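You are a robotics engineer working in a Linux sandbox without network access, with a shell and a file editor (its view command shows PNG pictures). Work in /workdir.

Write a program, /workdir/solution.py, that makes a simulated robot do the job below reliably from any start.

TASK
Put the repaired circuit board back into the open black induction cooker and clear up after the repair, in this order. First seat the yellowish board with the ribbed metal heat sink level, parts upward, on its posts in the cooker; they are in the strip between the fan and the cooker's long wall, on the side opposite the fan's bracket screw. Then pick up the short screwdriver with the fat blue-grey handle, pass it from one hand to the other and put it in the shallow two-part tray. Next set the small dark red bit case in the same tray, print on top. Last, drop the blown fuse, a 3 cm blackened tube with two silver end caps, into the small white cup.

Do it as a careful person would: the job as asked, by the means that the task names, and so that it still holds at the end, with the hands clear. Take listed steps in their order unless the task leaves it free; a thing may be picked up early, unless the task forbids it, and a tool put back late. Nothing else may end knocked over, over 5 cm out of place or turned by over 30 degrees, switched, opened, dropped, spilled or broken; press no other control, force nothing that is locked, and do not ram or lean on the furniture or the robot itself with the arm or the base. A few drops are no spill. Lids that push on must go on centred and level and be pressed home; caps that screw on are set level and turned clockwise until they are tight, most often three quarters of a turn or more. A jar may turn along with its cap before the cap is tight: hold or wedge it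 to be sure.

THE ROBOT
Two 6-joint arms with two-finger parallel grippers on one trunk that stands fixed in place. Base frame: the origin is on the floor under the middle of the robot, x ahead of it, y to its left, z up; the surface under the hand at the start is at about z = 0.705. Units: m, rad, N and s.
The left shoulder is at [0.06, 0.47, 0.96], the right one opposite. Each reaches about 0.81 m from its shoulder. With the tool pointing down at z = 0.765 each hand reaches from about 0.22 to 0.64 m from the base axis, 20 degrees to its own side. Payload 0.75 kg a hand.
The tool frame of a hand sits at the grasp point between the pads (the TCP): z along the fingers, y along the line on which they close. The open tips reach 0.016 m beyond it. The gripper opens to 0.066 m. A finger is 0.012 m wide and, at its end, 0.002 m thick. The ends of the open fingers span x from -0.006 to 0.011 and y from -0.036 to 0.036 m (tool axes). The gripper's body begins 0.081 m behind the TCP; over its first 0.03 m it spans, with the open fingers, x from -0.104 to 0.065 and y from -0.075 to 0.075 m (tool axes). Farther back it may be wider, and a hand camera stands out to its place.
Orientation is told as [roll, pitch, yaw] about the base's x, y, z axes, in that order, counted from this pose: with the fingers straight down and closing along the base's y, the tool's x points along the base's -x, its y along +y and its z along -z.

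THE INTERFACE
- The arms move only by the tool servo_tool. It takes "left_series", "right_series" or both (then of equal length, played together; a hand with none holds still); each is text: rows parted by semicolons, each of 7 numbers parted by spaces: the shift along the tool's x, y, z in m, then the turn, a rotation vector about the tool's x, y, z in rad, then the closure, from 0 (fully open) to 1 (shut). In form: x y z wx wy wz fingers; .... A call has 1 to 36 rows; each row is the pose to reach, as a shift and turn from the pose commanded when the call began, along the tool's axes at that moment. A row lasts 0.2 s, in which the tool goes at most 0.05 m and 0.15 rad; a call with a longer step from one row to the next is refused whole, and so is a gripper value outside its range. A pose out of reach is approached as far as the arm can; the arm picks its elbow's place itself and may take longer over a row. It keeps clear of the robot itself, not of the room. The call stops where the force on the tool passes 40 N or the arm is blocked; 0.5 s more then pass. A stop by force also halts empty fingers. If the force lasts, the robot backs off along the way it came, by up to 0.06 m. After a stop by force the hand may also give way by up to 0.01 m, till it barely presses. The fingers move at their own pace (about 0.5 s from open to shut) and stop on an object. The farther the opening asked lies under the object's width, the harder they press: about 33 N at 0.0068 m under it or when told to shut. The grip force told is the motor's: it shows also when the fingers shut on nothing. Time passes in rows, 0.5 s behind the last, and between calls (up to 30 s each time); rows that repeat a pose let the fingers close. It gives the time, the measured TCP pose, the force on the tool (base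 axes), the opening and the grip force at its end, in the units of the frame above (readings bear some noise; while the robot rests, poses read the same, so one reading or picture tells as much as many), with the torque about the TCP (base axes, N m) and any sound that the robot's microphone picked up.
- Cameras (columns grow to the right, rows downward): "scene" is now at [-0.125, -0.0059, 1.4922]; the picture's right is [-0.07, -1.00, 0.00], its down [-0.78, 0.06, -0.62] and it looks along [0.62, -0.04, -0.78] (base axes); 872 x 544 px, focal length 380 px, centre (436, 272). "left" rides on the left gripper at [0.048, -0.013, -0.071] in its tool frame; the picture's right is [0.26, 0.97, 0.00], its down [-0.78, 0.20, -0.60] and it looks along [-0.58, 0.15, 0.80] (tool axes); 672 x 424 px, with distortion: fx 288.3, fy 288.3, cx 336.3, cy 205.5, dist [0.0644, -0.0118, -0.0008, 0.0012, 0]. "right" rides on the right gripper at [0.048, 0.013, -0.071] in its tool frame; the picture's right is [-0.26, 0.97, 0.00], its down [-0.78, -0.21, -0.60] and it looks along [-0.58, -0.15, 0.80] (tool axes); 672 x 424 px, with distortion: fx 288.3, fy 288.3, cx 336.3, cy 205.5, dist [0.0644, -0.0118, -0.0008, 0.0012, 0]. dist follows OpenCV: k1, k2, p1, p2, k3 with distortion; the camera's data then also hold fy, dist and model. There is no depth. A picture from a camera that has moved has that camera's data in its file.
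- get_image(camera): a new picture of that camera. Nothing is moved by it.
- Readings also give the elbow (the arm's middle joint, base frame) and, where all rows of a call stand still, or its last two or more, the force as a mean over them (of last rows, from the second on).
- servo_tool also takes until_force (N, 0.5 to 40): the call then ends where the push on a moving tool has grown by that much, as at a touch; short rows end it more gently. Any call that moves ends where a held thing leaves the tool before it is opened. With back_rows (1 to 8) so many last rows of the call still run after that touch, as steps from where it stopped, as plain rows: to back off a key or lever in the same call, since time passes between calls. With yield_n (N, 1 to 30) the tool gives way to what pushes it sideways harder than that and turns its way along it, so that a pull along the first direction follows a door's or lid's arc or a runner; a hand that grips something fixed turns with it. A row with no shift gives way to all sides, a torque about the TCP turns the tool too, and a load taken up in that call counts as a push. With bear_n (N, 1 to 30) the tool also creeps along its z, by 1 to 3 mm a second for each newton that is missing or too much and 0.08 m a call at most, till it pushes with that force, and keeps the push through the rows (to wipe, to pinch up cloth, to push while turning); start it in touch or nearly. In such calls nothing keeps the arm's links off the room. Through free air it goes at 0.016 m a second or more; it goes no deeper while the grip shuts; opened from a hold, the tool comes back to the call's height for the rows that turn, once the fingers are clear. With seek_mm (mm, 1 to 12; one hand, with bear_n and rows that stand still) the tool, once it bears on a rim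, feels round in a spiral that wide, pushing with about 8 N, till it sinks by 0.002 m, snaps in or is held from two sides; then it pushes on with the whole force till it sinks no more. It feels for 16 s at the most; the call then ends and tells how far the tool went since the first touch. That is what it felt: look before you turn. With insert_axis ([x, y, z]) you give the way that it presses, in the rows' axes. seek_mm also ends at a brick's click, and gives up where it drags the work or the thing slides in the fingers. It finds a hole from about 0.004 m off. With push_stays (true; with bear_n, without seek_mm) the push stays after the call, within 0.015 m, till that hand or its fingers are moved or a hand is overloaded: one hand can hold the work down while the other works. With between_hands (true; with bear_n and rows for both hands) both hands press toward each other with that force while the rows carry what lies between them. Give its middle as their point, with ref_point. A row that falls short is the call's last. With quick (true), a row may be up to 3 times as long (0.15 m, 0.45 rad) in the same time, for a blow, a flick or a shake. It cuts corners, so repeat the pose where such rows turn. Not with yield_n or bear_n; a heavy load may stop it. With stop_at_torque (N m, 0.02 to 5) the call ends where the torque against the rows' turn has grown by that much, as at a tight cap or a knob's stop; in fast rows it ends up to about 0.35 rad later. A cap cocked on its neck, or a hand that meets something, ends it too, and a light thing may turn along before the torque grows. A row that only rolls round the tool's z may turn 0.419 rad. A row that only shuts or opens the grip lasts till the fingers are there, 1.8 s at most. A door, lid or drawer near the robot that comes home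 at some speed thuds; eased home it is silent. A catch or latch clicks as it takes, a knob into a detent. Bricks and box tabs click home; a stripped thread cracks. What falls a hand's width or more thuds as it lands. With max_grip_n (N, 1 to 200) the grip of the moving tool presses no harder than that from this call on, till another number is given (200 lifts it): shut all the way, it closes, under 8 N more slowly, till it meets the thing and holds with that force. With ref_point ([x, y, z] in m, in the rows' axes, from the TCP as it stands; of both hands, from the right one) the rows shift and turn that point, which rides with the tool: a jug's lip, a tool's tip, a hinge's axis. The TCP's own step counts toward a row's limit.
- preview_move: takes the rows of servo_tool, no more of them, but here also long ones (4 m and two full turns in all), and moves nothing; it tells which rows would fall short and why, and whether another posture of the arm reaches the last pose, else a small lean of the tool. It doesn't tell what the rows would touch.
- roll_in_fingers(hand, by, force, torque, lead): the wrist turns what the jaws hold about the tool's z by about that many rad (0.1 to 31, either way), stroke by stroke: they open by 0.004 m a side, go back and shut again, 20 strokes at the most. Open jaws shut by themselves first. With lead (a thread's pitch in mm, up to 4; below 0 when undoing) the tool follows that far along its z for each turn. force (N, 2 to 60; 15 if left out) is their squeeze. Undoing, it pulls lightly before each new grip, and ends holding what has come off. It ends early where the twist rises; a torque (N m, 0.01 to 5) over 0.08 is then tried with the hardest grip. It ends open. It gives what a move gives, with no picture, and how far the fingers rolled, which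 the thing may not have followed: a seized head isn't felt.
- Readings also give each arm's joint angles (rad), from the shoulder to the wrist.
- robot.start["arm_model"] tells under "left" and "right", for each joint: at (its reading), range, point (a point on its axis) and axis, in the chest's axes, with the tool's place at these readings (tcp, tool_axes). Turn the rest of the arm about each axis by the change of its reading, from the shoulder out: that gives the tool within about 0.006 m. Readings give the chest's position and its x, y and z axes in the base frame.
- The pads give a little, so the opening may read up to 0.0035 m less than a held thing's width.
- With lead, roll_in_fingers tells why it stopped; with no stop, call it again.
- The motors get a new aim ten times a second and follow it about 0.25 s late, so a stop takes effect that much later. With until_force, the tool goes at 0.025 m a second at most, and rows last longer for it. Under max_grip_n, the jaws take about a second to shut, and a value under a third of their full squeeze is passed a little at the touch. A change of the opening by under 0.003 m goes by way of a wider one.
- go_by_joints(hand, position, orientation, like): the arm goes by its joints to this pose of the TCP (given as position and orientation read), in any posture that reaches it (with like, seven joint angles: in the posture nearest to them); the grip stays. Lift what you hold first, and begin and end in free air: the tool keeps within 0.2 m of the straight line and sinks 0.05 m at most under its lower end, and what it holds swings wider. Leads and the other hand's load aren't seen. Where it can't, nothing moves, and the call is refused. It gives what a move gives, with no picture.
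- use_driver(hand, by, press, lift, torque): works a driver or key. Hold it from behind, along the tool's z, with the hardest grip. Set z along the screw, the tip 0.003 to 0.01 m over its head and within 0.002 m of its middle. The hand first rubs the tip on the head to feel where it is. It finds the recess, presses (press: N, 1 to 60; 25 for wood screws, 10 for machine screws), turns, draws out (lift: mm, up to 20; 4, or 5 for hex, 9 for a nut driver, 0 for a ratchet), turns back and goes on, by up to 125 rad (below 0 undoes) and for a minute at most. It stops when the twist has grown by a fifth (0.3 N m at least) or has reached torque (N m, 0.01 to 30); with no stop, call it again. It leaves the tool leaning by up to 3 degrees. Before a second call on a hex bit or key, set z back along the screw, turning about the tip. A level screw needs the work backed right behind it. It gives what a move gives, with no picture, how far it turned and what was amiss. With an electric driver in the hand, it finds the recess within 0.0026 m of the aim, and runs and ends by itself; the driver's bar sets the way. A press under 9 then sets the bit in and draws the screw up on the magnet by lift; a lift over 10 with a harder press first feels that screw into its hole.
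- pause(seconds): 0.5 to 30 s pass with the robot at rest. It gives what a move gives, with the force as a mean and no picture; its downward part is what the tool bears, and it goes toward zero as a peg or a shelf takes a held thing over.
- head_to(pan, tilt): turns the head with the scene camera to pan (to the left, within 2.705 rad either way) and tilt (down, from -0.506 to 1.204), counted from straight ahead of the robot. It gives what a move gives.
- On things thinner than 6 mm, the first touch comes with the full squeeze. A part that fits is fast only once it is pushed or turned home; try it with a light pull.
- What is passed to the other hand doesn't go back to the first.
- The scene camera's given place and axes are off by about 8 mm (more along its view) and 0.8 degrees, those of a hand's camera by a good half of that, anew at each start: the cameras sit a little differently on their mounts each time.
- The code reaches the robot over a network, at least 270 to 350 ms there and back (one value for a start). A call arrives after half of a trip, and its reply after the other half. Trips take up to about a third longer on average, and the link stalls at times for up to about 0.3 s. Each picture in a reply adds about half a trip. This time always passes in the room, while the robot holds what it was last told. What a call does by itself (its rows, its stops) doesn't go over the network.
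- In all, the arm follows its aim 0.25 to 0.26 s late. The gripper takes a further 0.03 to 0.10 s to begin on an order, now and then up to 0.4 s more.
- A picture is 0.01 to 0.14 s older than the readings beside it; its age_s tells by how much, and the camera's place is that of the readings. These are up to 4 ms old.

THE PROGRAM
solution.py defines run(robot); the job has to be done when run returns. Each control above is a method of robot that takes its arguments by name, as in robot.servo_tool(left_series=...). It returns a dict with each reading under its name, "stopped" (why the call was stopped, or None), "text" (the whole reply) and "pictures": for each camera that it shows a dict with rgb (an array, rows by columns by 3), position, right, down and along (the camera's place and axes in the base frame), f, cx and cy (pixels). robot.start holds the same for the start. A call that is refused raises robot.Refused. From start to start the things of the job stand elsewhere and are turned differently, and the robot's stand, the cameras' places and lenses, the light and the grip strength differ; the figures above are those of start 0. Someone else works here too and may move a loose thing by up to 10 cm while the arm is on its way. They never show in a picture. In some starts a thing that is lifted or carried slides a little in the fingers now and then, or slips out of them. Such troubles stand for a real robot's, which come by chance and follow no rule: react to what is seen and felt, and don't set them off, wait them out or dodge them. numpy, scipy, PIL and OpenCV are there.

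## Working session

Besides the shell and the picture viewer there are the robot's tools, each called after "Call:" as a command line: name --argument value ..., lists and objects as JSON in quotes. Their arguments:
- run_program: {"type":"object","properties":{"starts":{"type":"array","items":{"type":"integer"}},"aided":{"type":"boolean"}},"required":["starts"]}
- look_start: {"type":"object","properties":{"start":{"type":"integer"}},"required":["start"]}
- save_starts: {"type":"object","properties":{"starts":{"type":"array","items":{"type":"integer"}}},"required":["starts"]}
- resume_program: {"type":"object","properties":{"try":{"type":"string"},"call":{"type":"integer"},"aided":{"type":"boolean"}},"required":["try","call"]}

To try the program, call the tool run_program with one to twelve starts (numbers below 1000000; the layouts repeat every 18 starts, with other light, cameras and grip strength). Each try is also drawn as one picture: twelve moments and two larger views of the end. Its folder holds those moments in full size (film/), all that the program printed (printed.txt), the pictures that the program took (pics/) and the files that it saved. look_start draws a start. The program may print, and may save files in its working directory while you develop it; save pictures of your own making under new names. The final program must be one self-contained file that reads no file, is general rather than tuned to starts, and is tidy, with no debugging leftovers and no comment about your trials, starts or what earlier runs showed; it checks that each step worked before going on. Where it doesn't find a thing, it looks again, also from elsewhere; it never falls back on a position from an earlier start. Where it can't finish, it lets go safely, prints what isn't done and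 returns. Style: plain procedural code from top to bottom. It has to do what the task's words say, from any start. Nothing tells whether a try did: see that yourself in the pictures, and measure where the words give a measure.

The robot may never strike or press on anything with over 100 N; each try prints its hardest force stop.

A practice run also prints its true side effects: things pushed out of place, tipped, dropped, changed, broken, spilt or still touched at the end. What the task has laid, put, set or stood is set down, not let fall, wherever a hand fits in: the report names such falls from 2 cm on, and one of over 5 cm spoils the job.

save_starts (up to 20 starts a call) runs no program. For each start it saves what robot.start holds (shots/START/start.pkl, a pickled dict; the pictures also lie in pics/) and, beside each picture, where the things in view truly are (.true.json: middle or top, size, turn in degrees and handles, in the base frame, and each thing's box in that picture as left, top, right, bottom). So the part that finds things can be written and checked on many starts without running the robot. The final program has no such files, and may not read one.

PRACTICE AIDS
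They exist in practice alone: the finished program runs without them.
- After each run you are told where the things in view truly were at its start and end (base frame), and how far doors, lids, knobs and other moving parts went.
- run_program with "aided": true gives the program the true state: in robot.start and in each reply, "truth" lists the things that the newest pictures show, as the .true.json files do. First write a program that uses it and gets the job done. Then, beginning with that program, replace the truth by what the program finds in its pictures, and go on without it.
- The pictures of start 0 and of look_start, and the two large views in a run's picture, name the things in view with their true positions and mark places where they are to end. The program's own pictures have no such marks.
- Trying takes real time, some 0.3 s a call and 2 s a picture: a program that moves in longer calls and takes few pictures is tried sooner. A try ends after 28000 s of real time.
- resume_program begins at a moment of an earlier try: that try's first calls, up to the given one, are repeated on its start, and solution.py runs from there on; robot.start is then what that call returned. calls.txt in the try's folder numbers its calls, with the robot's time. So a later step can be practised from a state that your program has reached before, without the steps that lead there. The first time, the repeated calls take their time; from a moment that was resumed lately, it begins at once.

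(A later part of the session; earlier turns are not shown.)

View /workdir/dev/v1.png

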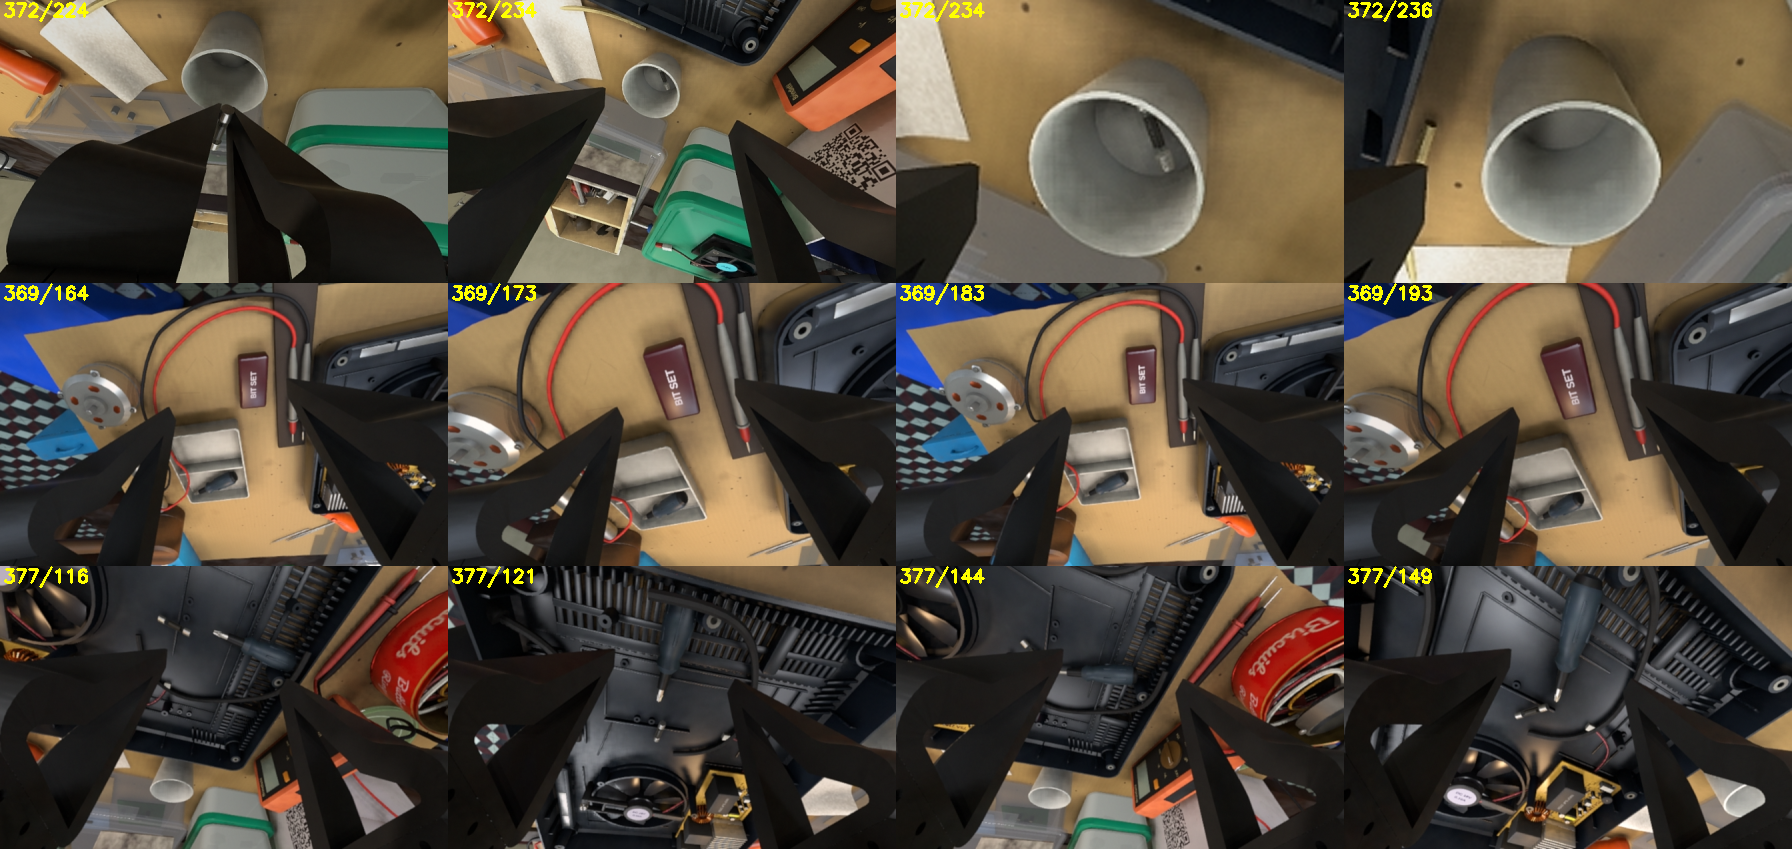

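View /workdir/dev/v2.png

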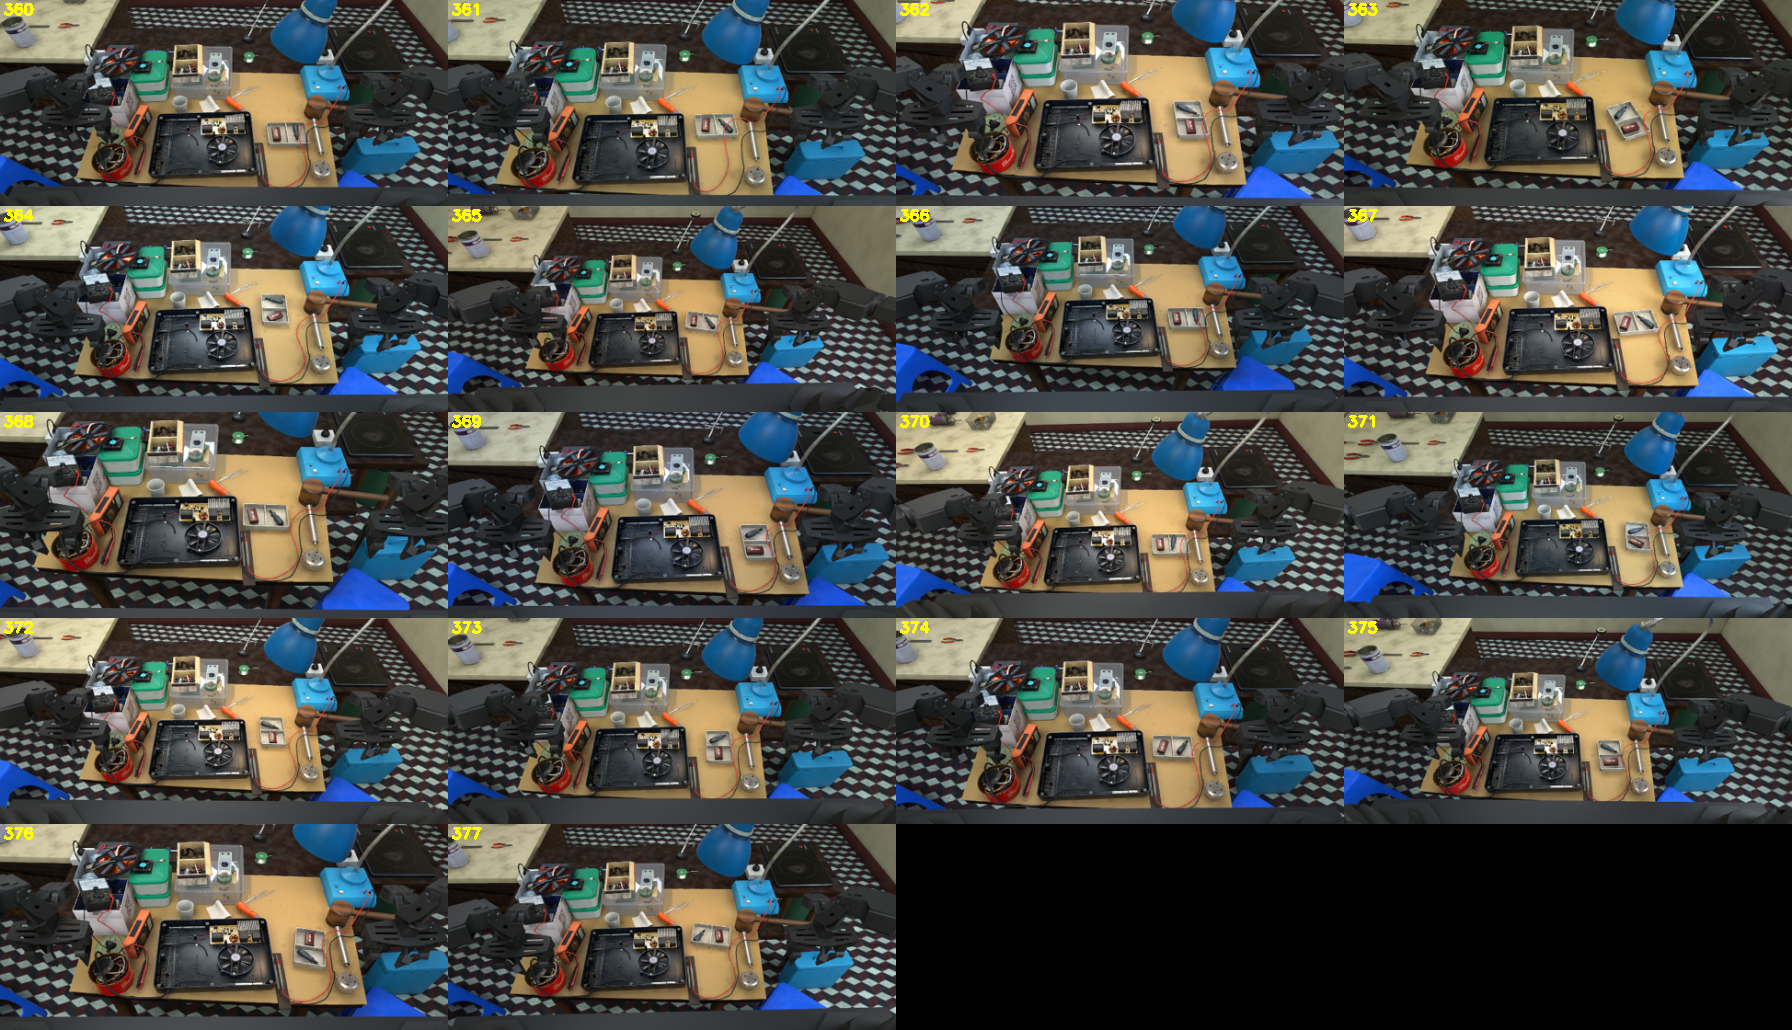

